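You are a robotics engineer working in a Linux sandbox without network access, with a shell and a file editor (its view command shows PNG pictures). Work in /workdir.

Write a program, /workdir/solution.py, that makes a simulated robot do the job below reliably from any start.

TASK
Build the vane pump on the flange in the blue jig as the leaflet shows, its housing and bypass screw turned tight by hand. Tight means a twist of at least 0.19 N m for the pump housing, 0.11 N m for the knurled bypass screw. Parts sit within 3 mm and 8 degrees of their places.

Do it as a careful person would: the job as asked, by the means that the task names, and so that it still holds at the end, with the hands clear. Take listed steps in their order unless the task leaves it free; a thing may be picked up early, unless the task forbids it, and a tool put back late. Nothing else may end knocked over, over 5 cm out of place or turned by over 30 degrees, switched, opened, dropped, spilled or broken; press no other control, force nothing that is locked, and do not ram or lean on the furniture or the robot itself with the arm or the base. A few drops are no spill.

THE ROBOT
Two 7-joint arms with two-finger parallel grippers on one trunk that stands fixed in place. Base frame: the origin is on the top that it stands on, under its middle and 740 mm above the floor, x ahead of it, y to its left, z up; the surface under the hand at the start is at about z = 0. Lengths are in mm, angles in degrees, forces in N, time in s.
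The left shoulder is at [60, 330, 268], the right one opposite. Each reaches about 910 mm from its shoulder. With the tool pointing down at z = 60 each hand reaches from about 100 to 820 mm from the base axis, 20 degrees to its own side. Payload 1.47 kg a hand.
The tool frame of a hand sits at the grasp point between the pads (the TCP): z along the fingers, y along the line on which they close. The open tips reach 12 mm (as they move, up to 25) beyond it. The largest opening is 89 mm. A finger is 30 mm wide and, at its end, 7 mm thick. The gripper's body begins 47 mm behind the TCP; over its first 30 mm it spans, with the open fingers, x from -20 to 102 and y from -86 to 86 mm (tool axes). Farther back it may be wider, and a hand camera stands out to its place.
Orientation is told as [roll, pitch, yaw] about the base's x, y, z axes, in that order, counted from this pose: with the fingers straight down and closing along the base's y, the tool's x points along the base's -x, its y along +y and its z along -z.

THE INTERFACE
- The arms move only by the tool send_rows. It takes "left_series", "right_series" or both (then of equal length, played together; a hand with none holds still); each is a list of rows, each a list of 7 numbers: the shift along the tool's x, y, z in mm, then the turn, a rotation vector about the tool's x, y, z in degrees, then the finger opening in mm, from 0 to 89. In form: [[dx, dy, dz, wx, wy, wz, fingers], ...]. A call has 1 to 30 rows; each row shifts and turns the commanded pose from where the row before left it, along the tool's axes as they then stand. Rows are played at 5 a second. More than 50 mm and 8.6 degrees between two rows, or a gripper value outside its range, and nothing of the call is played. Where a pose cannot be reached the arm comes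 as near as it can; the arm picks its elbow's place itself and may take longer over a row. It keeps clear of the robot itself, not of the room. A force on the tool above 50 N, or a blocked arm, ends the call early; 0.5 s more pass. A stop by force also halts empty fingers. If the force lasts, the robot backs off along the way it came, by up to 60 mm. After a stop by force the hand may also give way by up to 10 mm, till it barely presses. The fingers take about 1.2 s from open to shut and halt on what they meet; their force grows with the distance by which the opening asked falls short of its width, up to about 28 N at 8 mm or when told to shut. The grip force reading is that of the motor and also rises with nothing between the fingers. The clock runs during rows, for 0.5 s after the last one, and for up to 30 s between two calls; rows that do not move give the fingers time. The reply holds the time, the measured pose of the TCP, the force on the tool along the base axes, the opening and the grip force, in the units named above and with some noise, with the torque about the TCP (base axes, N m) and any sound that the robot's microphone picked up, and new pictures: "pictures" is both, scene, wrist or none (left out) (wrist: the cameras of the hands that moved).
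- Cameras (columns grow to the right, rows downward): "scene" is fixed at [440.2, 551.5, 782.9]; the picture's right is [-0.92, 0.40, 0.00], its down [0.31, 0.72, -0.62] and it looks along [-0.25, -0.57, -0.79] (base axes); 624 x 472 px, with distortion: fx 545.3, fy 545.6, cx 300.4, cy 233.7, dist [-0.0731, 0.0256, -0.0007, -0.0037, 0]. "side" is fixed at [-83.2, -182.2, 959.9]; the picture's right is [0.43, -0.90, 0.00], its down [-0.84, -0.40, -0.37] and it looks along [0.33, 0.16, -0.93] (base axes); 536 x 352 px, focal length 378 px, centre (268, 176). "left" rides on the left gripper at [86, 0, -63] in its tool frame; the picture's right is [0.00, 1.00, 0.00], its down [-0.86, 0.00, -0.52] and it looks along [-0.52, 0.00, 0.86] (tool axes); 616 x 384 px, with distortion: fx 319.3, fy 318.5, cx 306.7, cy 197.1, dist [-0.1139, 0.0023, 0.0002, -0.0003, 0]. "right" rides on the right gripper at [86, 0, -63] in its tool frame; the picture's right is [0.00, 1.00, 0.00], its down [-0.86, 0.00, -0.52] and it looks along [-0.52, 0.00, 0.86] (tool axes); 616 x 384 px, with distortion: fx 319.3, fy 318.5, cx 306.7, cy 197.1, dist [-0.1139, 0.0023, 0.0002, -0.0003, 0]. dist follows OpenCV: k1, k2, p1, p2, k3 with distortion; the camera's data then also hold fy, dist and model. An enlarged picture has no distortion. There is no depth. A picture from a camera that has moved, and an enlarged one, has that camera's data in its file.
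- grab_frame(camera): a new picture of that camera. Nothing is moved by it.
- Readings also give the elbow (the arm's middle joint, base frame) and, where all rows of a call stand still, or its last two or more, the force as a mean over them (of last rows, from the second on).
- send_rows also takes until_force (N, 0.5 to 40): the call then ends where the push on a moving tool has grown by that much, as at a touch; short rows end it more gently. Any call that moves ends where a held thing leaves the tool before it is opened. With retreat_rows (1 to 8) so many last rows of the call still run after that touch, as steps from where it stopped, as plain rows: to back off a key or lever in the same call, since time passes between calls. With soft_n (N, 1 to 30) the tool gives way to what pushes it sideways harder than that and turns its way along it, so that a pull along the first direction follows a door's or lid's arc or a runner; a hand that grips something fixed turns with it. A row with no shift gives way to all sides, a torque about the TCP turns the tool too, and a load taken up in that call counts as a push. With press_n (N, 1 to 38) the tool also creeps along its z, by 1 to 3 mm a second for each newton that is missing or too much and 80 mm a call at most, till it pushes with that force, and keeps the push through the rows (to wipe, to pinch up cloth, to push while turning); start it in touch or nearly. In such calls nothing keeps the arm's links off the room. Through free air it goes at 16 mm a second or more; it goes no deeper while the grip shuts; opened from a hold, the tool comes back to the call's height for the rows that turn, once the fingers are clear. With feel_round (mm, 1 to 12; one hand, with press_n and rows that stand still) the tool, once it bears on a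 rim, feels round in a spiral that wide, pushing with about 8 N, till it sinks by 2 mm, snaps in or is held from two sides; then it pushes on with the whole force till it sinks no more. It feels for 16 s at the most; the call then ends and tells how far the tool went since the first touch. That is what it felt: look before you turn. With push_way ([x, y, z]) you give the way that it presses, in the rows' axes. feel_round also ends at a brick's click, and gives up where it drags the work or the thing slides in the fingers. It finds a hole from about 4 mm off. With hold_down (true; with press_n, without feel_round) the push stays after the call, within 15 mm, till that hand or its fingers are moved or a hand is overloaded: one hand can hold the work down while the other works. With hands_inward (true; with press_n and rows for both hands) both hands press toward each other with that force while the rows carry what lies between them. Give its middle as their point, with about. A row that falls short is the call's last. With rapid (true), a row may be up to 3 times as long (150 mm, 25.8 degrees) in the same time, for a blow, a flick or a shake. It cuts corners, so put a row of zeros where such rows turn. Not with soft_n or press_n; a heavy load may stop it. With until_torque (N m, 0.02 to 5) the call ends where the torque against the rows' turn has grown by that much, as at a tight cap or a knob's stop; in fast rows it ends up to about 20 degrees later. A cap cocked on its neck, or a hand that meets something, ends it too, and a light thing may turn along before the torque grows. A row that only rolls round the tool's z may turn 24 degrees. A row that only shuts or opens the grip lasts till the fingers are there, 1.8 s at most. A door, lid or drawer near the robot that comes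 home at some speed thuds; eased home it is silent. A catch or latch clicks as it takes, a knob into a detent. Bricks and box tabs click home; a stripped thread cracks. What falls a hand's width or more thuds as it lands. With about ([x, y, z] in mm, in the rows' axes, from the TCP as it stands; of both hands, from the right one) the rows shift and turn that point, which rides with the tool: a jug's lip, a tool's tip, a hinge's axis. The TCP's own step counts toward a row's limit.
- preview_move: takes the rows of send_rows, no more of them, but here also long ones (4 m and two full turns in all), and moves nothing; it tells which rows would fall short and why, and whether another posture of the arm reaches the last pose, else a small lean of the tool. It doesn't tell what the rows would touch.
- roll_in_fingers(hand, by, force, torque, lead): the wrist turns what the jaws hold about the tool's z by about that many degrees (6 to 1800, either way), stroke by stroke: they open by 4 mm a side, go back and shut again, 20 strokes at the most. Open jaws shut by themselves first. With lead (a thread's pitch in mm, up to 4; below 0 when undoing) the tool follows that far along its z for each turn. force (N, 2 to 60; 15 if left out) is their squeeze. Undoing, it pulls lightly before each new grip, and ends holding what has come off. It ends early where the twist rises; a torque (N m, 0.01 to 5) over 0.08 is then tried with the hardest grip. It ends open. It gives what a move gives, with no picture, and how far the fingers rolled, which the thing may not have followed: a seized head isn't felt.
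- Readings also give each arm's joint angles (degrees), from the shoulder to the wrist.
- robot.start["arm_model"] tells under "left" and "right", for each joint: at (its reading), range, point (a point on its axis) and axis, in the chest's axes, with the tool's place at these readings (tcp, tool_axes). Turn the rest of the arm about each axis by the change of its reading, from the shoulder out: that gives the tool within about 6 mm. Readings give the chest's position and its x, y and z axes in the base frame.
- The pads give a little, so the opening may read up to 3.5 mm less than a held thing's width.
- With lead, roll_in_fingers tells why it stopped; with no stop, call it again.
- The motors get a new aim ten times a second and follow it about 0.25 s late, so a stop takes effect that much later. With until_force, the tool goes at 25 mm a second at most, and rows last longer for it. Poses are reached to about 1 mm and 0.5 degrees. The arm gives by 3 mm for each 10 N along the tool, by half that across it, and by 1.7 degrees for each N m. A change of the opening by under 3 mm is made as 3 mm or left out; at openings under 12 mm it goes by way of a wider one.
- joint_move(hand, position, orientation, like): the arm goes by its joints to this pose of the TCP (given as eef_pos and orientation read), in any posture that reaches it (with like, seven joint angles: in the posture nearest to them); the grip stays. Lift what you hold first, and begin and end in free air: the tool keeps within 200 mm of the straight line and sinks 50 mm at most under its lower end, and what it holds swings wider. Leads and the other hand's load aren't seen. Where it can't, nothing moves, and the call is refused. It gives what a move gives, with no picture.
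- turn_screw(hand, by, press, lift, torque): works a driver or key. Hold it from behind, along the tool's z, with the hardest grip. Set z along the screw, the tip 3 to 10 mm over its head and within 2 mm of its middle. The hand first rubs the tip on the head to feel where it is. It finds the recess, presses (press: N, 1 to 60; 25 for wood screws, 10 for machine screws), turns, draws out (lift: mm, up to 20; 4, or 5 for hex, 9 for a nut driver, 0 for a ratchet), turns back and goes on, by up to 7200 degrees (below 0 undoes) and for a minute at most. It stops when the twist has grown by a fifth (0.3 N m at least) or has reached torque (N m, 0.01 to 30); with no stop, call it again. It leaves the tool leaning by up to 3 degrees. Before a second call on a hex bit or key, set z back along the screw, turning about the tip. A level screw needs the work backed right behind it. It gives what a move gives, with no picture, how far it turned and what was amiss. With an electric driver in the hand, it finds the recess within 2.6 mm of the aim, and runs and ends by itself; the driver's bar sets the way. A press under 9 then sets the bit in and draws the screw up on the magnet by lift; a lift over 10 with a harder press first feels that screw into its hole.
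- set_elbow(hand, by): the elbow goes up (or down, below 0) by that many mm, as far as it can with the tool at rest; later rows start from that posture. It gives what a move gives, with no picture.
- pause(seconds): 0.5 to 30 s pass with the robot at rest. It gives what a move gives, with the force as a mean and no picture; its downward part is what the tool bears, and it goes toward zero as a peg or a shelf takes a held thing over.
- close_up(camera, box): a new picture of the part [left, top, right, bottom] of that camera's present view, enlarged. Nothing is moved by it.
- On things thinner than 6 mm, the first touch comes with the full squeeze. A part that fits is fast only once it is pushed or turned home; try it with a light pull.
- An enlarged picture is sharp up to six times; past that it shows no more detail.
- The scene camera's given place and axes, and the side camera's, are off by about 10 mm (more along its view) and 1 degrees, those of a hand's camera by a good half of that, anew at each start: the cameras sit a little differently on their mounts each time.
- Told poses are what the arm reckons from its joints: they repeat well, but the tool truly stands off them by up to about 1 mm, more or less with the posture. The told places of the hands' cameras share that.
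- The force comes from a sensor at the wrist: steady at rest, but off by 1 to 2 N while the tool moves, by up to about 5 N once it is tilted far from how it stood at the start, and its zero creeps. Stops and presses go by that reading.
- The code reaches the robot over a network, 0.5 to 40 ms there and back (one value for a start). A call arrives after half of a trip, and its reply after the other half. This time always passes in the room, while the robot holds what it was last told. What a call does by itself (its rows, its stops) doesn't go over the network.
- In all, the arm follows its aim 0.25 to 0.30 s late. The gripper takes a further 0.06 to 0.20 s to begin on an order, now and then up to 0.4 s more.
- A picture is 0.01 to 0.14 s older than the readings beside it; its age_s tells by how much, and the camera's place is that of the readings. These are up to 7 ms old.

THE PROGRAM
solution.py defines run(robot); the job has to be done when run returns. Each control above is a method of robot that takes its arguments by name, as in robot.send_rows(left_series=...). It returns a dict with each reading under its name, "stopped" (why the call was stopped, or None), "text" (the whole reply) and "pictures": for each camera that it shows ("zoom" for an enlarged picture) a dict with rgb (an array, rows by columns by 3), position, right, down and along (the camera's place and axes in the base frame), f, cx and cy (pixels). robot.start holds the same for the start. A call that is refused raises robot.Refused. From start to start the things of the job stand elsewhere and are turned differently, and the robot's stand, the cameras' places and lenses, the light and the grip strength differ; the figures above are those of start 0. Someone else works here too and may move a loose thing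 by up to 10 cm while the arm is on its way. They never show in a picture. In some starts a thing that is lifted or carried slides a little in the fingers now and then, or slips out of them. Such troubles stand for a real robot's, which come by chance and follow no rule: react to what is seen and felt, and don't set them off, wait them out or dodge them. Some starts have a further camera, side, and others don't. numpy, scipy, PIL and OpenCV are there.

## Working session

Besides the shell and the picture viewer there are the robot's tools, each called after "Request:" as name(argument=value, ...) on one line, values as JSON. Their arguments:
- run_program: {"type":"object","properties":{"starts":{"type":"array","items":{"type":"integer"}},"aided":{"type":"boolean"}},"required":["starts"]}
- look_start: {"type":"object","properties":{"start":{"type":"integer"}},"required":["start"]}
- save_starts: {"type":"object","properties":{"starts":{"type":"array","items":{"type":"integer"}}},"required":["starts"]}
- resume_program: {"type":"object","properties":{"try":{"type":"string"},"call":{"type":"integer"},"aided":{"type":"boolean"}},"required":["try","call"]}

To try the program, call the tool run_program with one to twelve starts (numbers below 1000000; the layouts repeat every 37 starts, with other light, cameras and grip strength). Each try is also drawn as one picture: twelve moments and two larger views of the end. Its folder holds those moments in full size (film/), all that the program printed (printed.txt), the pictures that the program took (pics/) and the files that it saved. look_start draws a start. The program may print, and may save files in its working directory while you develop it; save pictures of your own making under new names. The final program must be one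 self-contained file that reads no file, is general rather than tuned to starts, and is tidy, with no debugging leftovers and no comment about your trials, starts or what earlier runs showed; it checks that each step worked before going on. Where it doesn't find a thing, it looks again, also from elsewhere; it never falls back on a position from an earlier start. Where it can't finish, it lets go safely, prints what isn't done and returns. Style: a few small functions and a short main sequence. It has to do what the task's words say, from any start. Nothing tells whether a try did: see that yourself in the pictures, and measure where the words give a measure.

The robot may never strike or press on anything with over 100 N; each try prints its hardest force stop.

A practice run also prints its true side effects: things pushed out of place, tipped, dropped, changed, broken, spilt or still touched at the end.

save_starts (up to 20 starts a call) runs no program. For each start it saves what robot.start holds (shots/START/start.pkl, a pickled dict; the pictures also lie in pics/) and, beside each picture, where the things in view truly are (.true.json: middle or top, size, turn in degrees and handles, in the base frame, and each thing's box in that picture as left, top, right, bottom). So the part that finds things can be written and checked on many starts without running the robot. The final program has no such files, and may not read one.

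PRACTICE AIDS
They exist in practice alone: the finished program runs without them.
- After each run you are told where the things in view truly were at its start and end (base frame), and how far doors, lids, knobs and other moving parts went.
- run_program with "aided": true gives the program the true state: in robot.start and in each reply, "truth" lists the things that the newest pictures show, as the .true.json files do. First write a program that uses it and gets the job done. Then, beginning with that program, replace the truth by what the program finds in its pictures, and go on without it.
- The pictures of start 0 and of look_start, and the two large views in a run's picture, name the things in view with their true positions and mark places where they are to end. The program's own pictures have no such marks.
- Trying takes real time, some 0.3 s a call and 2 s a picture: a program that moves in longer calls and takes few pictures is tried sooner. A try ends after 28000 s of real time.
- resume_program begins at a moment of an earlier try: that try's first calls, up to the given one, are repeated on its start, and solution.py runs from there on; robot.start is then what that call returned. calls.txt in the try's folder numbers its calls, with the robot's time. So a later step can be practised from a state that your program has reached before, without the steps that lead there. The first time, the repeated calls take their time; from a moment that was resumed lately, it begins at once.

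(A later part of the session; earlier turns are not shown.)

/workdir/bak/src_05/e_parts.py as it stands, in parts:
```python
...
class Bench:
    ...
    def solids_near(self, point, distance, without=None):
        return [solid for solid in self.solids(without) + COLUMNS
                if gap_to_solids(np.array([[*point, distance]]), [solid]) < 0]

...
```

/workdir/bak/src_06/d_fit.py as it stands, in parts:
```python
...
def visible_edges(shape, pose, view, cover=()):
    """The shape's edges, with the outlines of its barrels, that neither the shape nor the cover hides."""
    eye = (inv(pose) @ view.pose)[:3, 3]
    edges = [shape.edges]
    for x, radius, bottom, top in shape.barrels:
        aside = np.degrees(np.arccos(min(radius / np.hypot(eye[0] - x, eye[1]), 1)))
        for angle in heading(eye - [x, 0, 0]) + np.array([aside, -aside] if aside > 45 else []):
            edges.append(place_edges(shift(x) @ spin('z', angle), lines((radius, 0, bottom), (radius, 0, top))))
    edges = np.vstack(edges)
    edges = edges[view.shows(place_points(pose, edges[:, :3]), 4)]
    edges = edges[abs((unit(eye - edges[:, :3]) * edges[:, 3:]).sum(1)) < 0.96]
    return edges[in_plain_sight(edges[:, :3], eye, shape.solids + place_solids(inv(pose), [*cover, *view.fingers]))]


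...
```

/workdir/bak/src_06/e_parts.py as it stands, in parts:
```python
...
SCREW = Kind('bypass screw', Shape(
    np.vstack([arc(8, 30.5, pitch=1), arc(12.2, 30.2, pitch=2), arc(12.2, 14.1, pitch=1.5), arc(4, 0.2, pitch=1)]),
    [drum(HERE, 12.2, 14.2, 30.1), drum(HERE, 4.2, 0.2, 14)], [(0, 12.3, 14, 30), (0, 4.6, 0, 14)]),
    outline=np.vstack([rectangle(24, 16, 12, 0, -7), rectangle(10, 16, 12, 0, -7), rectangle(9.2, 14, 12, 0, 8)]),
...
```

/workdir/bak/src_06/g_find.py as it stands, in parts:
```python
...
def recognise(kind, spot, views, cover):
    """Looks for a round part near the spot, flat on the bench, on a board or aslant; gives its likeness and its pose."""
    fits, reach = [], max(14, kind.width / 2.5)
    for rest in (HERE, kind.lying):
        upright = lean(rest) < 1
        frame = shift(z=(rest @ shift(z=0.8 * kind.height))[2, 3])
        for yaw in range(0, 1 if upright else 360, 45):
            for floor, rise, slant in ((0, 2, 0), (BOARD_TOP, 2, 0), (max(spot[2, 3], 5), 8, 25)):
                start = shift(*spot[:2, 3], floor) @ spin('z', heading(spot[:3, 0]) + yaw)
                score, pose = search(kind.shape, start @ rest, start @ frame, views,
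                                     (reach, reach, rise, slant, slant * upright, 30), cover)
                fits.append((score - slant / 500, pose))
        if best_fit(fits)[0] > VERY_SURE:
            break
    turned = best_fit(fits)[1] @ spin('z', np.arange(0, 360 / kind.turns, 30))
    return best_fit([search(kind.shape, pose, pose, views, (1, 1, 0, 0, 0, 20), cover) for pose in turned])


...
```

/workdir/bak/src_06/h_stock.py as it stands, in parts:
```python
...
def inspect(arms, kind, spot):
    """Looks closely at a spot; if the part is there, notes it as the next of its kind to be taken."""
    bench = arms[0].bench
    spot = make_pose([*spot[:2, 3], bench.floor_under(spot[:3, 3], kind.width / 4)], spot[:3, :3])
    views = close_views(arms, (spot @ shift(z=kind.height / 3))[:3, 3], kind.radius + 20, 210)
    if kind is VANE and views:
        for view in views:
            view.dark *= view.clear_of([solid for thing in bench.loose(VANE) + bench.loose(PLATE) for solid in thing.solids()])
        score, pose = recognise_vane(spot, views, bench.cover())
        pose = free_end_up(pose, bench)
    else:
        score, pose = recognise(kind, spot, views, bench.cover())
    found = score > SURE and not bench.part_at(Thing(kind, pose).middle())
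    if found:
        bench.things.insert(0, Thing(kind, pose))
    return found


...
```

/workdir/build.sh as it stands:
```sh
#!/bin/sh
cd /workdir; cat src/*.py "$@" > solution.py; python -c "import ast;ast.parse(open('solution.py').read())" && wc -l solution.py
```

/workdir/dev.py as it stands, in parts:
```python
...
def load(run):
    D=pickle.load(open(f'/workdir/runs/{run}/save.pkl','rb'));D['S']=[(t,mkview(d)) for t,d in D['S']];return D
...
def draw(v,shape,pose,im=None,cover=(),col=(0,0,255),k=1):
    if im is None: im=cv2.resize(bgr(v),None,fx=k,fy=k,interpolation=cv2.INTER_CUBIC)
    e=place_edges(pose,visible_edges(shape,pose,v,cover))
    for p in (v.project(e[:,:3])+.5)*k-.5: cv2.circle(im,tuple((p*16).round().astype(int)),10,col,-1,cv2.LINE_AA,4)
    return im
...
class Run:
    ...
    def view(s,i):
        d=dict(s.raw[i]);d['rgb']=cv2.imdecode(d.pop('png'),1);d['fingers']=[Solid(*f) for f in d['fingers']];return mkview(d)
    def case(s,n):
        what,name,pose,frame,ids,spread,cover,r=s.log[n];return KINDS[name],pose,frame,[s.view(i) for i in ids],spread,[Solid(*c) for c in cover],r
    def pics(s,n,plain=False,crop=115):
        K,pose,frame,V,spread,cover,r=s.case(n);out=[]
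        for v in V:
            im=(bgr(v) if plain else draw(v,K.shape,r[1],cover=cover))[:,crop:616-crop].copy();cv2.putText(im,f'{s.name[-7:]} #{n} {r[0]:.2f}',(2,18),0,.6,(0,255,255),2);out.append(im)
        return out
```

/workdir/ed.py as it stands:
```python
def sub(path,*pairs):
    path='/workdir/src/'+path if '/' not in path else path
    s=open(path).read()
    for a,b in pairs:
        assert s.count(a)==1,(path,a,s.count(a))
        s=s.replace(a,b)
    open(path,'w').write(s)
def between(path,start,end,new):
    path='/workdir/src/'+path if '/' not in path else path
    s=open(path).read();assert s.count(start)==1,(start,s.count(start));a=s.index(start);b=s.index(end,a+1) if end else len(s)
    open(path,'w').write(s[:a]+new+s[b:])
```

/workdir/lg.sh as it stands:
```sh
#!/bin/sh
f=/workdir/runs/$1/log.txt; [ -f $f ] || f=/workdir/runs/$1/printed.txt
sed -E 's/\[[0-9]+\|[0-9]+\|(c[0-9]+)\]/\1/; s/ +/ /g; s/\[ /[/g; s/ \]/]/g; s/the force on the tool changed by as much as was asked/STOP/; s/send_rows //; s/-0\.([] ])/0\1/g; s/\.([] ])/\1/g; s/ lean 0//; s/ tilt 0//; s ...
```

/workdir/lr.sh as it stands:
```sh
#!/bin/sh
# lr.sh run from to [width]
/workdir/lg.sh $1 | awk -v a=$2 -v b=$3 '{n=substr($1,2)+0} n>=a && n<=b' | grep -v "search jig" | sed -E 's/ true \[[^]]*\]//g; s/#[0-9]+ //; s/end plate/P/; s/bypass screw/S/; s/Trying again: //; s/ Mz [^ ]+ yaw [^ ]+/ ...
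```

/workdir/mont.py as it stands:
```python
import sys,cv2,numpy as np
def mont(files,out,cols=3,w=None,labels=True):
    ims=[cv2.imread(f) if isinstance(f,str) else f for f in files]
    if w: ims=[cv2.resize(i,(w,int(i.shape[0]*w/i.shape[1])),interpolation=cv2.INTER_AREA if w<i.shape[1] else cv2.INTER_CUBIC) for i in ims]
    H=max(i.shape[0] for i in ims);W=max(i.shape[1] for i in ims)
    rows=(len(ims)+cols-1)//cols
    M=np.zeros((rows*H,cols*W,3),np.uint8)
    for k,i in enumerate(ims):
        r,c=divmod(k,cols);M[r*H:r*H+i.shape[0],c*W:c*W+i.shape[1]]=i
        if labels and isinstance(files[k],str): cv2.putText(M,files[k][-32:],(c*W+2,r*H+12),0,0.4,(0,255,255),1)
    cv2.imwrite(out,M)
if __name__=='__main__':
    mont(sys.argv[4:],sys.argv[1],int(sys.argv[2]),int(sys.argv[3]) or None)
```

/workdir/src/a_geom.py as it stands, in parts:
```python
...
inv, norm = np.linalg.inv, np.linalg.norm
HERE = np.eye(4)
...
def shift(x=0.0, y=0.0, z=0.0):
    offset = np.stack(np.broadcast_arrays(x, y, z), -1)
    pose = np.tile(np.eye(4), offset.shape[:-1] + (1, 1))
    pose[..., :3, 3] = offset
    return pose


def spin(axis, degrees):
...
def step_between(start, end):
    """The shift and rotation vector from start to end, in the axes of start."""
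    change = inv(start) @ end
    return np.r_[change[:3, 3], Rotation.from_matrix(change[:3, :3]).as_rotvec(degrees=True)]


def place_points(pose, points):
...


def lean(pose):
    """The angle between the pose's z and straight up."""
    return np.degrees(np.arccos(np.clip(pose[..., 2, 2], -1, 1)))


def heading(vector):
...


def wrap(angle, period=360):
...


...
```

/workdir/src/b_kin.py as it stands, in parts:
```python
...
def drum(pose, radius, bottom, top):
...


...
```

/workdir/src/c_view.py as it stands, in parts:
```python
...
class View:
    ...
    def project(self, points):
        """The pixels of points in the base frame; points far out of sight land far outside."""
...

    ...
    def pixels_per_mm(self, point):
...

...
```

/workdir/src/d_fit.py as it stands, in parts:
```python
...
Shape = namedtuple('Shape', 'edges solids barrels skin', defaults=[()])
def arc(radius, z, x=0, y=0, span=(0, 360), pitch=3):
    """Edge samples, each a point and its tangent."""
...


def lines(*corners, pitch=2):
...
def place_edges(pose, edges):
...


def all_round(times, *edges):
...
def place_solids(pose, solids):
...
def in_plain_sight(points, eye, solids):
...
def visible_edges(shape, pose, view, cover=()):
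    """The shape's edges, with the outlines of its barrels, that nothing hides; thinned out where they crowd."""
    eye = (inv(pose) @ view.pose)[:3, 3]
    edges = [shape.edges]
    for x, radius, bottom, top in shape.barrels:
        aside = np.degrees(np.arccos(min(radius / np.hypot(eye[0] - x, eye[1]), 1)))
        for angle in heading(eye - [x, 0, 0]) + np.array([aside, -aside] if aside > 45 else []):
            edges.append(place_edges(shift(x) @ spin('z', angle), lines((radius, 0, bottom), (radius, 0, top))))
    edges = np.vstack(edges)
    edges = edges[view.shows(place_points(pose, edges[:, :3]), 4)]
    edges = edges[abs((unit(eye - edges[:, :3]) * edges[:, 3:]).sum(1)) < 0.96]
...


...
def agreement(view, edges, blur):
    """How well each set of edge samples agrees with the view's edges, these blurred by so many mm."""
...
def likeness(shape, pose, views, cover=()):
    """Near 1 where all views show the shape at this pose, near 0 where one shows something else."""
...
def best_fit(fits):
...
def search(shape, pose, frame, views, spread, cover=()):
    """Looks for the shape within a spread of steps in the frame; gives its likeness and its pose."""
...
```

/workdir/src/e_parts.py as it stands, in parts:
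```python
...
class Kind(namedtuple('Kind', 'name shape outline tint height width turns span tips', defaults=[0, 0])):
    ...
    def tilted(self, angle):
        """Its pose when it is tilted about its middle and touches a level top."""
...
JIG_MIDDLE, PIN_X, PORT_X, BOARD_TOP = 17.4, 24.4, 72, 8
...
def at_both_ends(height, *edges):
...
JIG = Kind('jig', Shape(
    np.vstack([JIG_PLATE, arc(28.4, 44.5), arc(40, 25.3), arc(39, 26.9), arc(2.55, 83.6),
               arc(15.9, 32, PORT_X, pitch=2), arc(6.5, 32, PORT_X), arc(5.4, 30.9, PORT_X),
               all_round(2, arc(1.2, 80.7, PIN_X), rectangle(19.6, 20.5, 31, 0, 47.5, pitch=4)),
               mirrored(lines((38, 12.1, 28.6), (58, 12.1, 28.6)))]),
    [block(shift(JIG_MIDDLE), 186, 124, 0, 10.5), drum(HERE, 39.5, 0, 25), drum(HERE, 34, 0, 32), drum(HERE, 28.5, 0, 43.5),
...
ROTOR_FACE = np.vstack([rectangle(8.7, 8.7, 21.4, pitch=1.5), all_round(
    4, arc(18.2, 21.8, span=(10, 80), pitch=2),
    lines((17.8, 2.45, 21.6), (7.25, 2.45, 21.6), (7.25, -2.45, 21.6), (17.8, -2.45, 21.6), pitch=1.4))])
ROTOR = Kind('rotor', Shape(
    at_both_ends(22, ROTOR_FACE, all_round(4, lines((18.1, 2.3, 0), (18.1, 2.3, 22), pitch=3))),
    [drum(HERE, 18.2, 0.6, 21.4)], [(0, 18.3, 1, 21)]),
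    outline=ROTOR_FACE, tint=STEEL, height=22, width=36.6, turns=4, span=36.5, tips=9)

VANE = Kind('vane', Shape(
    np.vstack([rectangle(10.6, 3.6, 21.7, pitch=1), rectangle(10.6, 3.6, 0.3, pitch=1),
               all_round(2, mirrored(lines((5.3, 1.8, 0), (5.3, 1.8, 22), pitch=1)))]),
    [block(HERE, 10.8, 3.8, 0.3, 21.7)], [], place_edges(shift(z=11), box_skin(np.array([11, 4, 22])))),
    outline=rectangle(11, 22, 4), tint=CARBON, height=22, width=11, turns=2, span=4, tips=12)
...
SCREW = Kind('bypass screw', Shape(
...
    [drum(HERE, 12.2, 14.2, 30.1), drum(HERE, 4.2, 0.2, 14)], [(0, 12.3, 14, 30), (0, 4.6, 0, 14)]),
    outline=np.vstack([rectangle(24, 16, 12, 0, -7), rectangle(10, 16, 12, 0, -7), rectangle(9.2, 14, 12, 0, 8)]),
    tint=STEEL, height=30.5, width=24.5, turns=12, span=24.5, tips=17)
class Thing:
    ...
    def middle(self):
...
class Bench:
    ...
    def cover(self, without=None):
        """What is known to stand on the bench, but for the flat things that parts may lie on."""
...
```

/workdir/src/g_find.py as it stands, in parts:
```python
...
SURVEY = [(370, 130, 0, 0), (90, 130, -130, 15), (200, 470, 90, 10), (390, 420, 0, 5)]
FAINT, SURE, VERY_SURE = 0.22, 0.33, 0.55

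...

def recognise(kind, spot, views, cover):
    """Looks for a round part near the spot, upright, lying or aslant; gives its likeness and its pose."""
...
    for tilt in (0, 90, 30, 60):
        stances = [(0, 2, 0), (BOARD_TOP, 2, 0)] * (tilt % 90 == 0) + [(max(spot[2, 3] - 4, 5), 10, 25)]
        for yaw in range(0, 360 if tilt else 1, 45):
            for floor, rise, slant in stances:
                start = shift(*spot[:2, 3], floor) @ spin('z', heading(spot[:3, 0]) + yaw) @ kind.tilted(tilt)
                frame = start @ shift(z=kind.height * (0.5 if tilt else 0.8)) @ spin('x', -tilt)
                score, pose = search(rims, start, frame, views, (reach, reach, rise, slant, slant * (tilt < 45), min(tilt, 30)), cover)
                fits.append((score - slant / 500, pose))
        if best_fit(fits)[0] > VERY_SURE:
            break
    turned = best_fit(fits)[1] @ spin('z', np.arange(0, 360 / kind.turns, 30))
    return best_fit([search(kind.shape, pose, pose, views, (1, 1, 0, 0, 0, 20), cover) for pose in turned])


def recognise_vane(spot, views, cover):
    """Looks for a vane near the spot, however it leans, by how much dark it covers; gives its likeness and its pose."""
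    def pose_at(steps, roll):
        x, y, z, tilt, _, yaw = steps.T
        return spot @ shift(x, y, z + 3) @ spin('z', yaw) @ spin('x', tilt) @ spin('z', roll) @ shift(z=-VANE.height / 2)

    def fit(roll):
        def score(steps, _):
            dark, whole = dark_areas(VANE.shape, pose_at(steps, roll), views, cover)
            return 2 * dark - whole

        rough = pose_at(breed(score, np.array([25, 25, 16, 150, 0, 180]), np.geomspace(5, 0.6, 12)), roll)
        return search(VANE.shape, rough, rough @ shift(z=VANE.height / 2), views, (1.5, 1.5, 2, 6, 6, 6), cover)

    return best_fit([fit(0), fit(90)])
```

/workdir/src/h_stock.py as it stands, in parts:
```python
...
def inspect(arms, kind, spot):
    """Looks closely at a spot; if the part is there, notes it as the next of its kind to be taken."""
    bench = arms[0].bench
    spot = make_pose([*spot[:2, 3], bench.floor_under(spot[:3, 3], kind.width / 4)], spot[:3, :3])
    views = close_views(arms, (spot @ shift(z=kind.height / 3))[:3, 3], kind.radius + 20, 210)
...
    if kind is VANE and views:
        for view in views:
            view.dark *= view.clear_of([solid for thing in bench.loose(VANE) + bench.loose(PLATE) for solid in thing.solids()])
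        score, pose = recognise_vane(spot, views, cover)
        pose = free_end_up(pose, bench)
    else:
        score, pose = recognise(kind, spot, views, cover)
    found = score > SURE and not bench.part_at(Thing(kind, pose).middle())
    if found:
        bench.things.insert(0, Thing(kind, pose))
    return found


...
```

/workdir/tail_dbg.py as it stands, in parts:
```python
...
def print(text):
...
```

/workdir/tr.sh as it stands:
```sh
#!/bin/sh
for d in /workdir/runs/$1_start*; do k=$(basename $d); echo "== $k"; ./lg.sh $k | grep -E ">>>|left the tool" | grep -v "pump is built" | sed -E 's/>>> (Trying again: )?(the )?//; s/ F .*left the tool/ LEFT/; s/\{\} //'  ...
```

View /workdir/pics/m43.png

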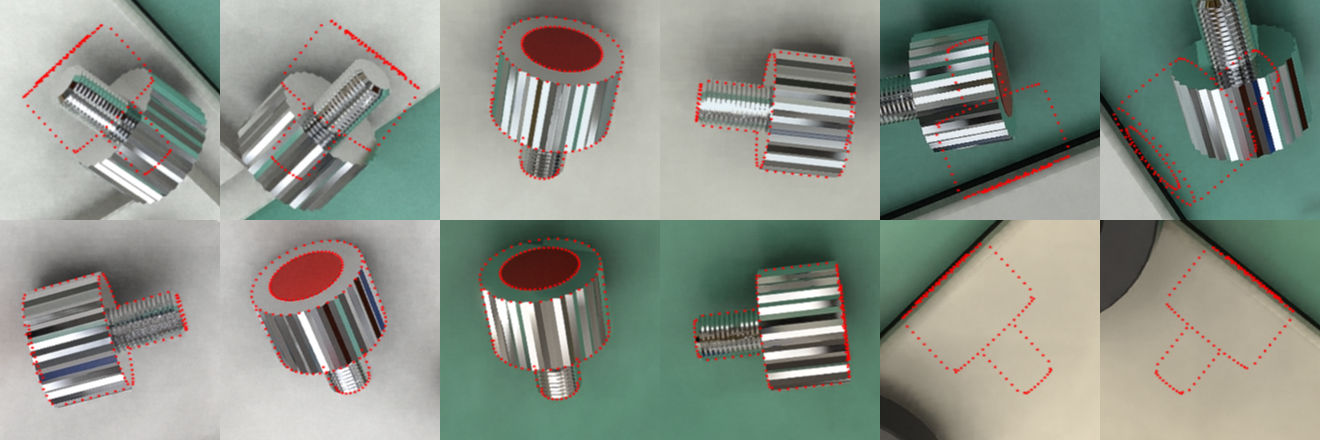

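```bash
cd /workdir && python - <<'E'
from ed import *
sub('g_find.py',("    fits, reach = [], max(14, kind.width / 2.5)\n","    rims = kind.shape._replace(edges=kind.shape.edges[norm(kind.shape.edges[:, :2], axis=1) > kind.width / 2 - 0.6])\n    fits, reach = [], 12 + kind.width / 4\n"),
("search(kind.shape, start, frame, views, (reach, reach, rise, slant, slant, 30), cover)","search(rims, start, frame, views, (reach, reach, rise, slant, slant * (tilt < 45), min(tilt, 30)), cover)"))
sub('e_parts.py',("    np.vstack([arc(8, 30.5, pitch=1), arc(12.2, 30.2, pitch=2), arc(12.2, 14.1, pitch=1.5), arc(4, 0.2, pitch=1)]),\n",
"    np.vstack([arc(8, 30.5, pitch=1), arc(12.2, 30.2, pitch=2), arc(12.2, 14.1, pitch=1.5), arc(4, 0.2, pitch=1),\n               *[arc(4.6, z) for z in (3, 5, 7, 9)], all_round(20, lines((12.2, 0, 14), (12.2, 0, 30), pitch=3))]),\n"))
sub('d_fit.py',('''    return edges[in_plain_sight(edges[:, :3], eye, shape.solids + place_solids(inv(pose), [*cover, *view.fingers]))]
''','''    edges = edges[in_plain_sight(edges[:, :3], eye, shape.solids + place_solids(inv(pose), [*cover, *view.fingers]))]
    cells = view.project(place_points(pose, edges[:, :3])) // (1.5 * view.pixels_per_mm(pose[:3, 3]))
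    return edges[np.sort(np.unique(cells, axis=0, return_index=True)[1])]
'''),('that neither the shape nor the cover hides."""','that nothing hides; thinned out where they crowd."""'))
sub('h_stock.py',("    if kind is VANE and views:\n","    cover = solids_near(bench.cover(), spot[:3, 3], 150)\n    if kind is VANE and views:\n"),("recognise_vane(spot, views, bench.cover())","recognise_vane(spot, views, cover)"),("recognise(kind, spot, views, bench.cover())","recognise(kind, spot, views, cover)"))
E
sed -i 's/s,p=recognise(K,spot,V,cover)/s,p=recognise(K,spot,V,solids_near(cover,spot[:3,3],150))/' t20.py
export OMP_NUM_THREADS=1 OPENBLAS_NUM_THREADS=1; timeout 570 python t20.py 0 & timeout 570 python t20.py 1; wait; python t21.py
```

```text
end plate 35 true min [0.58 0.62 0.68 0.68] med 0.73 dz 0.0 t 3.0 false [0.23 0.21 0.19 0.09]
   BAD 027_start12 11 0.76 0.76 [ 0.87 -3.13  1.71] 0 0
   BAD 030_start2/ 10 0.78 0.24 [ 1.08 -0.26 -7.6 ] 0 12
   BAD 027_start1/ 12 0.76 0.25 [ 1.28 -1.06 -7.81] 0 12
   BAD 027_start4/ 10 0.77 0.30 [1.6  1.04 1.02] 0 10
cam ring 18 true min [0.61 0.62 0.63 0.64] med 0.69 dz 0.2 t 2.0 false []
rotor 19 true min [0.55 0.63 0.63 0.64] med 0.67 dz -0.0 t 6.0 false [0.14 0.13 0.12]
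housing 17 true min [0.65 0.66 0.66 0.67] med 0.7 dz 0.5 t 1.0 false [0.17]
bypass screw 19 true min [0.22 0.26 0.26 0.27] med 0.29 dz 0.2 t 10.0 false [0.21 0.19 0.18 0.17 0.12 0.11]
```

```bash
cd /workdir && cat > t18.py <<'E'
from dev import *
O=sum([pickle.load(open(f'/tmp/rec{k}.pkl','rb')) for k in (0,1)],[]);ims=[]
A=sorted([o for o in O if o[2]=='bypass screw' and o[5] is not None],key=lambda o:o[4])
for o in A[0:12:4]:
    R=Run(o[0].rstrip('/'));K,_,_,V,_,c,r=R.case(o[1])
    for v in V:
        e=visible_edges(K.shape,o[10],v,c);r=norm(e[:,:2],axis=1);ax=abs(e[:,5])>.9
        print(o[0],round(v.pixels_per_mm(o[10][:3,3]),1),[(nm,int(m.sum()),round(float(agreement(v,place_edges(o[10][None],e[m]),.1)[0]),2)) for nm,m in dict(knurl=ax&(r>12),rim=~ax&(r>12),disc=abs(r-8)<.1,thread=~ax&(r<5),stem=ax&(r<5)).items() if m.any()])
        x,y=v.project(Thing(K,o[10]).middle()).astype(int);ims.append(cv2.getRectSubPix(draw(v,K.shape,o[10],cover=c),(220,220),(int(x),int(y))))
mont(ims,'pics/m44.png',6)
E
python t18.py
```

```text
027_start10 4.7 [('knurl', 52, 0.59), ('rim', 58, 0.37), ('disc', 29, 0.88), ('thread', 28, 0.14)]
027_start10 4.9 [('knurl', 56, 0.56), ('rim', 38, 0.27), ('disc', 8, -0.33), ('thread', 33, -0.34), ('stem', 9, 0.48)]
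027_start7/ 4.9 [('knurl', 55, 0.6), ('rim', 47, 0.32), ('thread', 38, -0.28), ('stem', 5, 0.7)]
027_start7/ 4.7 [('knurl', 51, 0.57), ('rim', 60, 0.41), ('disc', 27, 0.89), ('thread', 27, -0.05)]
027_start10 4.8 [('knurl', 57, 0.51), ('rim', 25, 0.36), ('disc', 13, 0.37), ('thread', 33, -0.22), ('stem', 5, 0.76)]
027_start10 4.7 [('knurl', 52, 0.65), ('rim', 60, 0.4), ('disc', 33, 0.86), ('thread', 30, -0.04)]
```

```bash
cd /workdir && python - <<'E'
from ed import *
sub('e_parts.py',("*[arc(4.6, z) for z in (3, 5, 7, 9)], all_round(20, lines((12.2, 0, 14), (12.2, 0, 30), pitch=3))]),","all_round(20, lines((12.2, 0, 14), (12.2, 0, 30))), all_round(8, lines((4.5, 0, 1), (4.5, 0, 13)))]),"))
between('g_find.py',"def recognise(","def recognise_vane(",'''def search_rims(kind, spot, tilt, views, cover):
    """The pose, tilted about so much and near the spot, that suits the rims of a round part best."""
    rims = kind.shape._replace(edges=kind.shape.edges[norm(kind.shape.edges[:, :2], axis=1) > kind.width / 2 - 0.6])
    fits, reach = [], 12 + kind.width / 4
    for floor, rise, slant in [(0, 2, 0), (BOARD_TOP, 2, 0)] * (tilt % 90 == 0) + [(max(spot[2, 3] - 4, 5), 10, 25)]:
        for yaw in range(0, 360 if tilt else 1, 45):
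            start = shift(*spot[:2, 3], floor) @ spin('z', heading(spot[:3, 0]) + yaw) @ kind.tilted(tilt)
            frame = start @ shift(z=kind.height * (0.5 if tilt else 0.8)) @ spin('x', -tilt)
            spread = reach, reach, rise, slant, slant * (tilt < 45), min(tilt, 30)
            score, pose = search(kind.shape if kind is SCREW else rims, start, frame, views, spread, cover)
            fits.append((score - slant / 500, pose))
    return best_fit(fits)[1]


def recognise(kind, spot, views, cover):
    """Looks for a round part near the spot, upright, lying or aslant; gives its likeness and its pose."""
    fits = []
    for tilt in (0, 90, 30, 60):
        turned = search_rims(kind, spot, tilt, views, cover) @ spin('z', np.arange(0, 360 / kind.turns, 30))
        fits += [search(kind.shape, pose, pose, views, (1, 1, 0, 0, 0, 20), cover) for pose in turned]
        if best_fit(fits)[0] > VERY_SURE:
            break
    return best_fit(fits)


''')
E
export OMP_NUM_THREADS=1 OPENBLAS_NUM_THREADS=1; timeout 570 python t20.py 0 & timeout 570 python t20.py 1; wait; python t21.py
```

```text
end plate 35 true min [0.58 0.62 0.68 0.68] med 0.73 dz 0.0 t 3.0 false [0.31 0.21 0.2  0.09]
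   BAD 027_start12 11 0.76 0.76 [ 0.87 -3.13  1.71] 0 0
   BAD 030_start2/ 10 0.78 0.25 [1.59 1.48 4.68] 18 12
   BAD 027_start1/ 12 0.76 0.25 [ 1.28 -1.06 -7.81] 0 12
   BAD 027_start4/ 10 0.77 0.30 [1.6  1.04 1.02] 0 10
cam ring 18 true min [0.61 0.62 0.63 0.64] med 0.69 dz 0.2 t 2.0 false []
rotor 19 true min [0.55 0.59 0.63 0.64] med 0.68 dz -0.0 t 3.0 false [0.14 0.13 0.12]
housing 17 true min [0.65 0.66 0.66 0.67] med 0.7 dz 0.5 t 1.0 false [0.17]
bypass screw 19 true min [0.37 0.41 0.43 0.44] med 0.49 dz 0.2 t 14.0 false [0.24 0.22 0.22 0.2  0.18 0.17]
```

```bash
cd /workdir && cat > t22.py <<'E'
# replay all logged single searches with the present code
from dev import *
from collections import defaultdict
Z=defaultdict(list)
for run in sorted(glob.glob('runs/027*/save.pkl'))[int(sys.argv[1])::2]:
    R=Run(run.split('/')[1])
    for n,l in enumerate(R.log):
        if l[0]=='search' and l[1]!='leaflet' and not (l[1]=='vane' and l[5][0]<1) and not (l[1]=='jig' and n%4):
            K,pose,frame,V,spread,cover,r=R.case(n);s,p=search(K.shape,pose,frame,V,spread,cover)
            T=[np.array(t['centre']) for t in V[0].truth if t['name'].endswith(K.name) and norm(t['centre']-Thing(K,pose).middle())<max(spread[:3])+1]
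            key=l[1][:7],*spread[:3]
            if K is JIG: T=[Thing(K,r[1]).middle()]
            Z[key].append((r[0],s,*[norm(Thing(K,q).middle()-T[0]) if T else -1 for q in (r[1],p)]))
pickle.dump(Z,open(f'/tmp/se{sys.argv[1]}.pkl','wb'))
E
cat > t23.py <<'E'
from dev import *
A,B=[pickle.load(open(f'/tmp/se{k}.pkl','rb')) for k in (0,1)]
for k in sorted({*A,*B}):
    z=np.array(A[k]+B[k]);t=z[z[:,2]>=0];f=z[z[:,2]<0]
    print(*k,len(t),'score',np.median(t[:,:2],0),'min',np.sort(t[:,1])[:2],'err',np.median(t[:,2:],0),t[:,2:].max(0),'false',np.sort(f[:,1])[-2:])
E
export OMP_NUM_THREADS=1 OPENBLAS_NUM_THREADS=1; python t22.py 0 & python t22.py 1; wait; python t23.py
```

```text
bypass  0.5 0.5 10 6 score [0.6  0.55] min [0.51 0.54] err [1.4  1.41] [1.79 2.05] false []
bypass  1 1 15 7 score [0.61 0.56] min [0.54 0.54] err [1.72 1.06] [7.09 1.92] false []
bypass  3 1.5 4 8 score [0.61 0.6 ] min [0.45 0.54] err [1.3  1.35] [2.07 2.19] false []
bypass  4 4 0 6 score [0.64 0.58] min [0.56 0.58] err [0.94 0.96] [1.87 1.9 ] false []
bypass  6 6 0 10 score [0.49 0.55] min [0.38 0.42] err [1.35 1.39] [2.35 1.79] false []
bypass  9 1.5 10 8 score [0.62 0.62] min [0.18 0.49] err [1.59 1.38] [8.41 8.15] false []
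cam rin 1 1 15 8 score [0.66 0.67] min [0.64 0.66] err [1.18 1.47] [1.7  1.91] false []
cam rin 3 1.5 4 7 score [0.61 0.62] min [0.59 0.6 ] err [1.49 1.48] [2.17 2.53] false [0.42]
cam rin 6 6 0 10 score [0.71 0.71] min [0.62 0.64] err [1.24 1.26] [1.94 1.92] false []
cam rin 9 1.5 10 8 score [0.63 0.63] min [0.59 0.61] err [1.48 1.44] [2.23 2.46] false []
end pla 1 1 15 15 score [0.73 0.73] min [0.46 0.69] err [1.21 1.45] [2.9  2.91] false [0.27 0.31]
end pla 3 1.5 4 27 score [0.72 0.69] min [0.28 0.57] err [1.64 1.77] [2.69 3.07] false []
end pla 6 6 0 22 score [0.76 0.72] min [0.67 0.68] err [1.39 1.39] [2.71 2.84] false []
end pla 9 1.5 10 27 score [0.73 0.69] min [0.47 0.64] err [1.6  1.72] [6.08 3.16] false []
housing 0.5 0.5 10 9 score [0.64 0.65] min [0.59 0.59] err [1.09 1.11] [2.   2.06] false []
housing 1 1 15 7 score [0.72 0.72] min [0.67 0.69] err [1.13 1.14] [1.96 2.09] false []
housing 3 1.5 4 6 score [0.71 0.71] min [0.67 0.71] err [1.39 1.37] [1.51 1.5 ] false [0.67]
housing 4 4 0 9 score [0.68 0.67] min [0.62 0.63] err [1.07 1.05] [1.76 1.77] false []
housing 6 6 0 8 score [0.69 0.69] min [0.67 0.68] err [1.1 1.1] [1.51 1.5 ] false []
housing 9 1.5 10 7 score [0.71 0.71] min [0.65 0.68] err [1.31 1.31] [1.5  1.53] false []
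jig 4 4 0 27 score [0.63 0.63] min [0.47 0.52] err [0.   0.01] [0.   0.03] false []
rotor 1 1 15 8 score [0.75 0.73] min [0.7  0.71] err [1.4  1.97] [2.42 2.84] false []
rotor 3 1.5 4 8 score [0.64 0.62] min [0.59 0.59] err [1.17 1.7 ] [1.43 2.22] false []
rotor 4 4 0 65 score [0.77 0.76] min [0.58 0.64] err [0.96 0.96] [2.24 2.24] false []
rotor 6 6 0 9 score [0.73 0.69] min [0.62 0.63] err [1.3  1.54] [2.31 2.31] false []
rotor 9 1.5 10 8 score [0.63 0.63] min [0.58 0.58] err [1.29 1.67] [11.39  2.74] false []
vane 6 6 0 53 score [0.53 0.48] min [0.4 0.4] err [1.01 0.99] [7.07 5.08] false []
```

```bash
cd /workdir && cat > t18.py <<'E'
from dev import *
from collections import defaultdict
Z=defaultdict(list)
variants=dict(new=ROTOR.shape,nobarrel=ROTOR.shape._replace(barrels=[]),nolines=ROTOR.shape._replace(edges=at_both_ends(22,ROTOR_FACE)),old=Shape(np.vstack([ROTOR_FACE, all_round(4, arc(18.3, 0.3, span=(10, 80)))]), [drum(HERE, 18.2, 0.3, 21.4)], []))
for run in sorted(glob.glob('runs/027*/save.pkl')):
    R=Run(run.split('/')[1])
    for n,l in enumerate(R.log):
        if l[0]=='search' and l[1]=='rotor' and l[5][0] in(3,1):
            K,pose,frame,V,spread,cover,r=R.case(n);T=[np.array(t['centre']) for t in V[0].truth if t['name'].endswith(K.name)][0]
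            Z[l[5][0],'prior'].append(Thing(K,pose).middle()-T);Z[l[5][0],'logged'].append(Thing(K,r[1]).middle()-T)
            for k,sh in variants.items(): Z[l[5][0],k].append(Thing(K,search(sh,pose,frame,V,spread,cover)[1]).middle()-T)
for k,z in sorted(Z.items()): z=np.array(z);print(k,'xy',np.median(norm(z[:,:2],axis=1)).round(2),'z',np.median(z[:,2]).round(2))
for run,n in (('030_start2',10),('027_start4',10)):
    R=Run(run);K,spot,_,V,_,c,r=R.case(n);rims = K.shape._replace(edges=K.shape.edges[norm(K.shape.edges[:, :2], axis=1) > K.width / 2 - 0.6])
    p=search_rims(K,spot,0,V,c);print(spot[:3,3],r[1][:3,3],likeness(rims,r[1],V,c),likeness(rims,p,V,c),p[:3,3],lean(p))
E
python t18.py
```

```text
(1, 'logged') xy 1.15 z 0.62
(1, 'new') xy 1.41 z 1.17
(1, 'nobarrel') xy 1.44 z 1.37
(1, 'nolines') xy 1.29 z 0.91
(1, 'old') xy 0.99 z 0.74
(1, 'prior') xy 0.99 z -0.0
(3, 'logged') xy 1.1 z 0.25
(3, 'new') xy 1.56 z 0.69
(3, 'nobarrel') xy 1.21 z 0.56
(3, 'nolines') xy 1.29 z 0.37
(3, 'old') xy 1.19 z 0.11
(3, 'prior') xy 0.87 z 0.51
[426.  533.5   6. ] [426.5  532.38   6.69] 0.6422258171474462 0.4195307809095558 [427.56 534.93  -2.1 ] 1.1922300139301147e-05
[418.5 115.    0. ] [415.58 114.93   5.16] 0.6305444147206122 0.40665724725831703 [418.46 114.95   5.52] 3.851456099235353e-05
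```

```bash
cd /workdir && python - <<'E'
from ed import *
sub('e_parts.py',("Shape(\n    at_both_ends(22, ROTOR_FACE, all_round(4, lines((18.1, 2.3, 0), (18.1, 2.3, 22), pitch=3))),\n    [drum(HERE, 18.2, 0.6, 21.4)], [(0, 18.3, 1, 21)]),","Shape(\n    at_both_ends(21.9, ROTOR_FACE), [drum(HERE, 18.2, 0.5, 21.4)], [(0, 18.3, 1, 21)]),"))
between('g_find.py',"def search_rims(","def recognise_vane(",'''def search_roughly(kind, spot, tilt, views, cover):
    """The best pose of a round part near the spot and tilted about so much, by the edges that its turn leaves alike."""
    edges = kind.shape.edges
    blank = kind.shape._replace(edges=edges[abs((edges[:, :2] * edges[:, 3:5]).sum(1)) < 0.1])
    fits, reach = [], 12 + kind.width / 4
    for floor, rise, slant in [(0, 2, 0), (BOARD_TOP, 2, 0)] * (tilt % 90 == 0) + [(max(spot[2, 3] - 4, 5), 10, 25)]:
        for yaw in range(0, 360 if tilt else 1, 45):
            start = shift(*spot[:2, 3], floor) @ spin('z', heading(spot[:3, 0]) + yaw) @ kind.tilted(tilt)
            frame = start @ shift(z=kind.height * (0.5 if tilt else 0.8)) @ spin('x', -tilt)
            score, pose = search(blank, start, frame, views, (reach, reach, rise, slant, slant, min(tilt, 30)), cover)
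            fits.append((score - slant / 500, pose))
    return best_fit(fits)[1]


def recognise(kind, spot, views, cover):
    """Looks for a round part near the spot, upright, lying or aslant; gives its likeness and its pose."""
    fits = []
    for tilt in (0, 90, 30, 60):
        for start in search_roughly(kind, spot, tilt, views, cover) @ spin('z', np.arange(0, 360 / kind.turns, 30)):
            for spread in ((1, 1, 0, 0, 0, 20), (5, 5, 9, 15, 15, 20)):
                score, pose = search(kind.shape, start, start @ shift(z=kind.height / 2), views, spread, cover)
                fits.append((score - spread[3] / 300, pose))
        if best_fit(fits)[0] > VERY_SURE:
            break
    return best_fit(fits)


''')
E
export OMP_NUM_THREADS=1 OPENBLAS_NUM_THREADS=1; timeout 570 python t20.py 0 & timeout 570 python t20.py 1; wait; python t21.py
```

```text
end plate 36 true min [0.58 0.62 0.68 0.69] med 0.73 dz 0.0 t 4.0 false [0.31 0.23 0.21 0.09]
   BAD 027_start12 11 0.76 0.76 [ 0.86 -3.13  1.69] 0 0
   BAD 027_start1/ 12 0.76 0.25 [ 1.28 -1.06 -7.81] 0 12
   BAD 027_start4/ 10 0.77 0.30 [1.6  1.04 1.02] 0 10
cam ring 18 true min [0.61 0.62 0.63 0.64] med 0.69 dz 0.1 t 3.0 false []
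rotor 19 true min [0.49 0.59 0.63 0.66] med 0.68 dz -0.0 t 3.0 false [0.18 0.18 0.13]
housing 17 true min [0.65 0.66 0.66 0.67] med 0.7 dz 0.5 t 2.0 false [0.17]
bypass screw 19 true min [0.37 0.41 0.44 0.44] med 0.49 dz 0.3 t 15.0 false [0.34 0.24 0.24 0.22 0.21 0.2 ]
```

```bash
cd /workdir && cat > t18.py <<'E'
from dev import *
ims=[]
for run,n in (('027_start1',12),('027_start4',10)):
    R=Run(run);K,spot,_,V,_,c,r=R.case(n)
    p=search_roughly(K,spot,0,V,c);T=r[1];p=p@spin('z',wrap(heading(T[:3,0])-heading(p[:3,0])))
    print(step_between(p,T))
    for q in (T,p):
        print([round(float(np.mean([agreement(v,place_edges(q[None],visible_edges(K.shape,p,v,c)),b) for v in V])),2) for b in (2.5,1.7,1.2,.8,.4)],likeness(K.shape,q,V,c))
    s,q=search(K.shape,p,p@shift(z=4.5),V,(5,5,9,15,15,20),c);print(s,step_between(p,q));ims+=R.pics(n)
mont(ims,'pics/m44.png',4,250)
E
python t18.py
```

```text
[ 0.01  0.06 -0.09 -0.01  0.07 -0.01]
[0.2, 0.26, 0.35, 0.46, 0.63] 0.711602436210995
[0.2, 0.26, 0.35, 0.46, 0.63] 0.699721312379638
0.7017286855125383 [-0.01  0.02 -0.06  0.04  0.08 -0.04]
[ 0.02 -0.03 -0.04 -0.08  0.07  0.02]
[0.21, 0.27, 0.36, 0.48, 0.64] 0.7272941519172658
[0.21, 0.27, 0.36, 0.47, 0.64] 0.723783121872121
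0.7295664095227463 [ 0.02 -0.01 -0.02 -0.03  0.09  0.04]
```

```bash
cd /workdir && ls -la --time-style=full-iso /tmp/rec?.pkl; cat > t18.py <<'E'
from dev import *
for run,n in (('027_start1',12),('027_start4',10)):
    R=Run(run);K,spot,_,V,_,c,r=R.case(n)
    for cc in (c,solids_near(c,spot[:3,3],150)):
        p=search_roughly(K,spot,0,V,cc);s,q=recognise(K,spot,V,cc);print(len(cc),step_between(p,r[1]),s,step_between(q,r[1]))
E
python t18.py
```

```text
-rw-r--r-- 1 agent agent 23295 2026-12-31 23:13:57.332813804 +0000 /tmp/rec0.pkl
-rw-r--r-- 1 agent agent 24199 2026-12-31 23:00:53.342499794 +0000 /tmp/rec1.pkl
36 [ 0.01  0.06 -0.09 -0.01  0.07 -0.16] 0.7008857372881729 [ 0.    0.06 -0.09 -0.01  0.07  0.04]
6 [ 0.01  0.06 -0.09 -0.01  0.07 -0.16] 0.7008857372881729 [ 0.    0.06 -0.09 -0.01  0.07  0.04]
36 [ 0.02 -0.02 -0.04 -0.08  0.07  2.29] 0.7288377152522417 [-0.01 -0.02 -0.04 -0.08  0.07 -0.01]
7 [ 0.02 -0.02 -0.04 -0.08  0.07  2.29] 0.7288377152522417 [-0.01 -0.02 -0.04 -0.08  0.07 -0.01]
```

```bash
cd /workdir && python - <<'E'
from ed import *
sub('g_find.py',("0.22, 0.33, 0.55","0.28, 0.35, 0.45"))
E
export OMP_NUM_THREADS=1 OPENBLAS_NUM_THREADS=1; (nohup python t20.py 1 >/tmp/t20.out 2>&1 &) ; ./build.sh tail_dbg.py tail_drop.py
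```

```text
1597 solution.py
```

Request:
run_program(starts=[28,21], aided=true)

```text
start 28: the program ran to its end; ended at 532 s after 264 calls; force stops 0; side effects: none; picture: runs/031_start28/film.png
truly, at the start (base frame, mm): carbon end plate middle [233.0, 222.0, 9.0], turned 94.0 degrees; slotted rotor middle [401.0, 164.0, 11.0], turned 166.0 degrees; cam ring middle [146.0, 105.0, 11.0], turned 154.0 degrees; carbon vane middle [179.0, -139.0, 19.0], turned 9.0 degrees; carbon vane middle [185.0, -178.0, 19.0], turned 9.0 degrees; carbon vane middle [192.0, -218.0, 19.0], turned 9.0 degrees; carbon vane middle [198.0, -257.0, 19.0], turned 9.0 degrees; carbon end plate middle [68.0, 215.0, 5.0], turned 100.0 degrees; pump housing middle [331.0, -154.0, 42.0], turned -168.0 degrees; knurled bypass screw middle [418.0, -195.0, 12.0], turned -73.0 degrees; leaflet middle [594.0, 41.0, 133.0], turned -86.0 degrees; kitting board middle [241.0, -190.0, 12.0], turned -81.0 degrees; brass elbow middle [591.0, -426.0, 12.0], turned -83.0 degrees; brass elbow middle [591.0, -475.0, 12.0], turned 178.0 degrees
truly, at the end (base frame, mm): carbon end plate middle [300.0, 79.0, 49.0], turned -90.0 degrees; slotted rotor middle [300.0, 80.0, 64.0], turned -135.0 degrees; cam ring middle [300.0, 80.0, 64.0], turned -90.0 degrees; carbon vane middle [310.0, 70.0, 64.0], turned -46.0 degrees; carbon vane middle [311.0, 90.0, 64.0], turned 45.0 degrees; carbon vane middle [291.0, 71.0, 64.0], turned -135.0 degrees; carbon vane middle [245.0, -158.0, 14.0], turned 22.0 degrees; carbon end plate middle [68.0, 215.0, 5.0], turned 100.0 degrees; pump housing middle [331.0, -154.0, 42.0], turned -168.0 degrees; knurled bypass screw middle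 [418.0, -195.0, 12.0], turned -73.0 degrees
Stopped, as the vane 4 could not be fitted. Not done: vane 4, upper end plate, housing, bypass screw.

start 21: the program ran to its end; ended at 733 s after 245 calls; force stops 0; side effects: none; picture: runs/031_start21/film.png
truly, at the start (base frame, mm): carbon end plate middle [21.0, 213.0, 5.0], turned 74.0 degrees; slotted rotor middle [154.0, 241.0, 11.0], turned 121.0 degrees; cam ring middle [144.0, 46.0, 11.0], turned -7.0 degrees; carbon vane middle [230.0, -131.0, 19.0], turned 6.0 degrees; carbon vane middle [234.0, -171.0, 19.0], turned 6.0 degrees; carbon vane middle [239.0, -210.0, 19.0], turned 6.0 degrees; carbon vane middle [243.0, -250.0, 19.0], turned 6.0 degrees; carbon end plate middle [396.0, 337.0, 13.0], turned 124.0 degrees; pump housing middle [365.0, -74.0, 39.0], turned -23.0 degrees; knurled bypass screw middle [361.0, -193.0, 20.0], turned -160.0 degrees; leaflet middle [606.0, 152.0, 133.0], turned -100.0 degrees; kitting board middle [289.0, -185.0, 12.0], turned -84.0 degrees; kitting board middle [337.0, 324.0, 4.0], turned -110.0 degrees; brass elbow middle [591.0, -426.0, 12.0], turned -83.0 degrees
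truly, at the end (base frame, mm): carbon end plate middle [21.0, 213.0, 5.0], turned 74.0 degrees; slotted rotor middle [466.0, 119.0, 19.0], turned 130.0 degrees; cam ring middle [144.0, 46.0, 11.0], turned -7.0 degrees; carbon vane middle [230.0, -131.0, 19.0], turned 6.0 degrees; carbon vane middle [234.0, -171.0, 19.0], turned 6.0 degrees; carbon vane middle [239.0, -210.0, 19.0], turned 6.0 degrees; carbon vane middle [243.0, -250.0, 19.0], turned 6.0 degrees; carbon end plate middle [300.0, 79.0, 49.0], turned -90.0 degrees; pump housing middle [365.0, -74.0, 39.0], turned -23.0 degrees; knurled bypass screw middle [361.0, -193.0, 20.0], turned -160.0 degrees
Stopped, as the rotor could not be fitted. Not done: rotor, cam ring, vane 1, vane 2, vane 3, vane 4, upper end plate, housing, bypass screw.
```

```bash
cd /workdir; python t21.py; ./tr.sh 031 30
```

```text
end plate 38 true min [0.58 0.63 0.68 0.69] med 0.73 dz -0.0 t 5.0 false [0.27 0.25 0.23 0.09]
   BAD 027_start12 11 0.76 0.76 [ 0.86 -3.13  1.69] 0 0
cam ring 18 true min [0.61 0.62 0.63 0.64] med 0.69 dz 0.1 t 4.0 false []
rotor 19 true min [0.49 0.6  0.62 0.66] med 0.68 dz 0.0 t 3.0 false [0.19 0.18 0.18]
housing 17 true min [0.65 0.66 0.66 0.67] med 0.7 dz 0.5 t 2.0 false [0.17]
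bypass screw 19 true min [0.37 0.41 0.44 0.44] med 0.49 dz 0.3 t 13.0 false [0.34 0.24 0.24 0.22 0.21 0.2 ]
== 031_start21
c186 DROP rotor [364 -23 307];c188 rotor is not between the fingers;c192 no hand can get at the rotor;c199 no hand can get at the rotor;c203 no hand can get at the rotor;c207 no hand can get at the rotor;c211 no hand can get at the rotor;c215 no hand can get at the rotor;c219 no hand can get at the rotor;c223 Stopped, as the rotor could not be fitted Not done: rotor, cam ring, vane 1, vane 2, ;
== 031_start28
c208 DROP vane [310 -168 284];c210 vane is not between the fingers;c223 no hand can get at the vane;c228 no hand can get at the vane;c233 no hand can get at the vane;c238 no hand can get at the vane;c243 no hand can get at the vane;c248 no hand can get at the vane;c253 no hand can get at the vane;c258 Stopped, as the vane 4 could not be fitted Not done: vane 4, upper end plate, housing;
```

```bash
cd /workdir && ./lr.sh 031_start21 60 192 110 | grep -v "search" | tail -14; ./lr.sh 031_start28 195 223 110 | tail -9; cat > t18.py <<'E'
from dev import *
ims=[]
for run in ('031_start21','031_start28'):
    R=Run(run);n=[n for n,l in enumerate(R.log) if l[0]=='recognise'][-1];ims+=R.pics(n)
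mont(ims,'pics/m44.png',4,250)
E
python t18.py
```

```text
c192 GRIP rotor left slant 0 yaw 40
c192 GRIP rotor left slant 0 yaw 10
c192 GRIP rotor left slant 0 yaw 10
c192 GRIP rotor left slant 0 yaw 40
c192 GRIP rotor left slant 0 yaw 40
c192 GRIP rotor left slant 0 yaw 40
c192 GRIP rotor left slant 0 yaw 130
c192 GRIP rotor left slant 0 yaw -140
c192 GRIP rotor left slant 0 yaw -50
c192 GRIP rotor left slant 0 yaw 40
c192 GRIP rotor left slant 0 yaw 130
c192 GRIP rotor left slant 0 yaw -140
c192 GRIP rotor left slant 0 yaw 10
c192 >>> no hand can get at the rotor
c198 search rotor 0.74 [-0 0 0 0 0 0] [301 81 64] err [1 1 0] yaw -1
c199 GRIP vane right slant 15 yaw -171
c202 search vane 0.45 [2 2 0 0 0 -0] [199 -255 19] err [1 1 0]
c208 >>> DROP vane [310 -168 284]
c210 >>> the vane is not between the fingers
c215 recognise vane 2 [328 -175 62] 0.00 [335 -168 51] lean 1 err [90 -10 37] yaw 73 tilt 90
c219 scan vane 2 1.03@243,-162 0.65@342,-197 0.54@351,-262 0.53@242,-18
c223 recognise vane 2 [243 -162 8] 0.69 [246 -157 13] lean 92 err [1 0 -0] yaw -67 tilt 90
c223 >>> no hand can get at the vane
```

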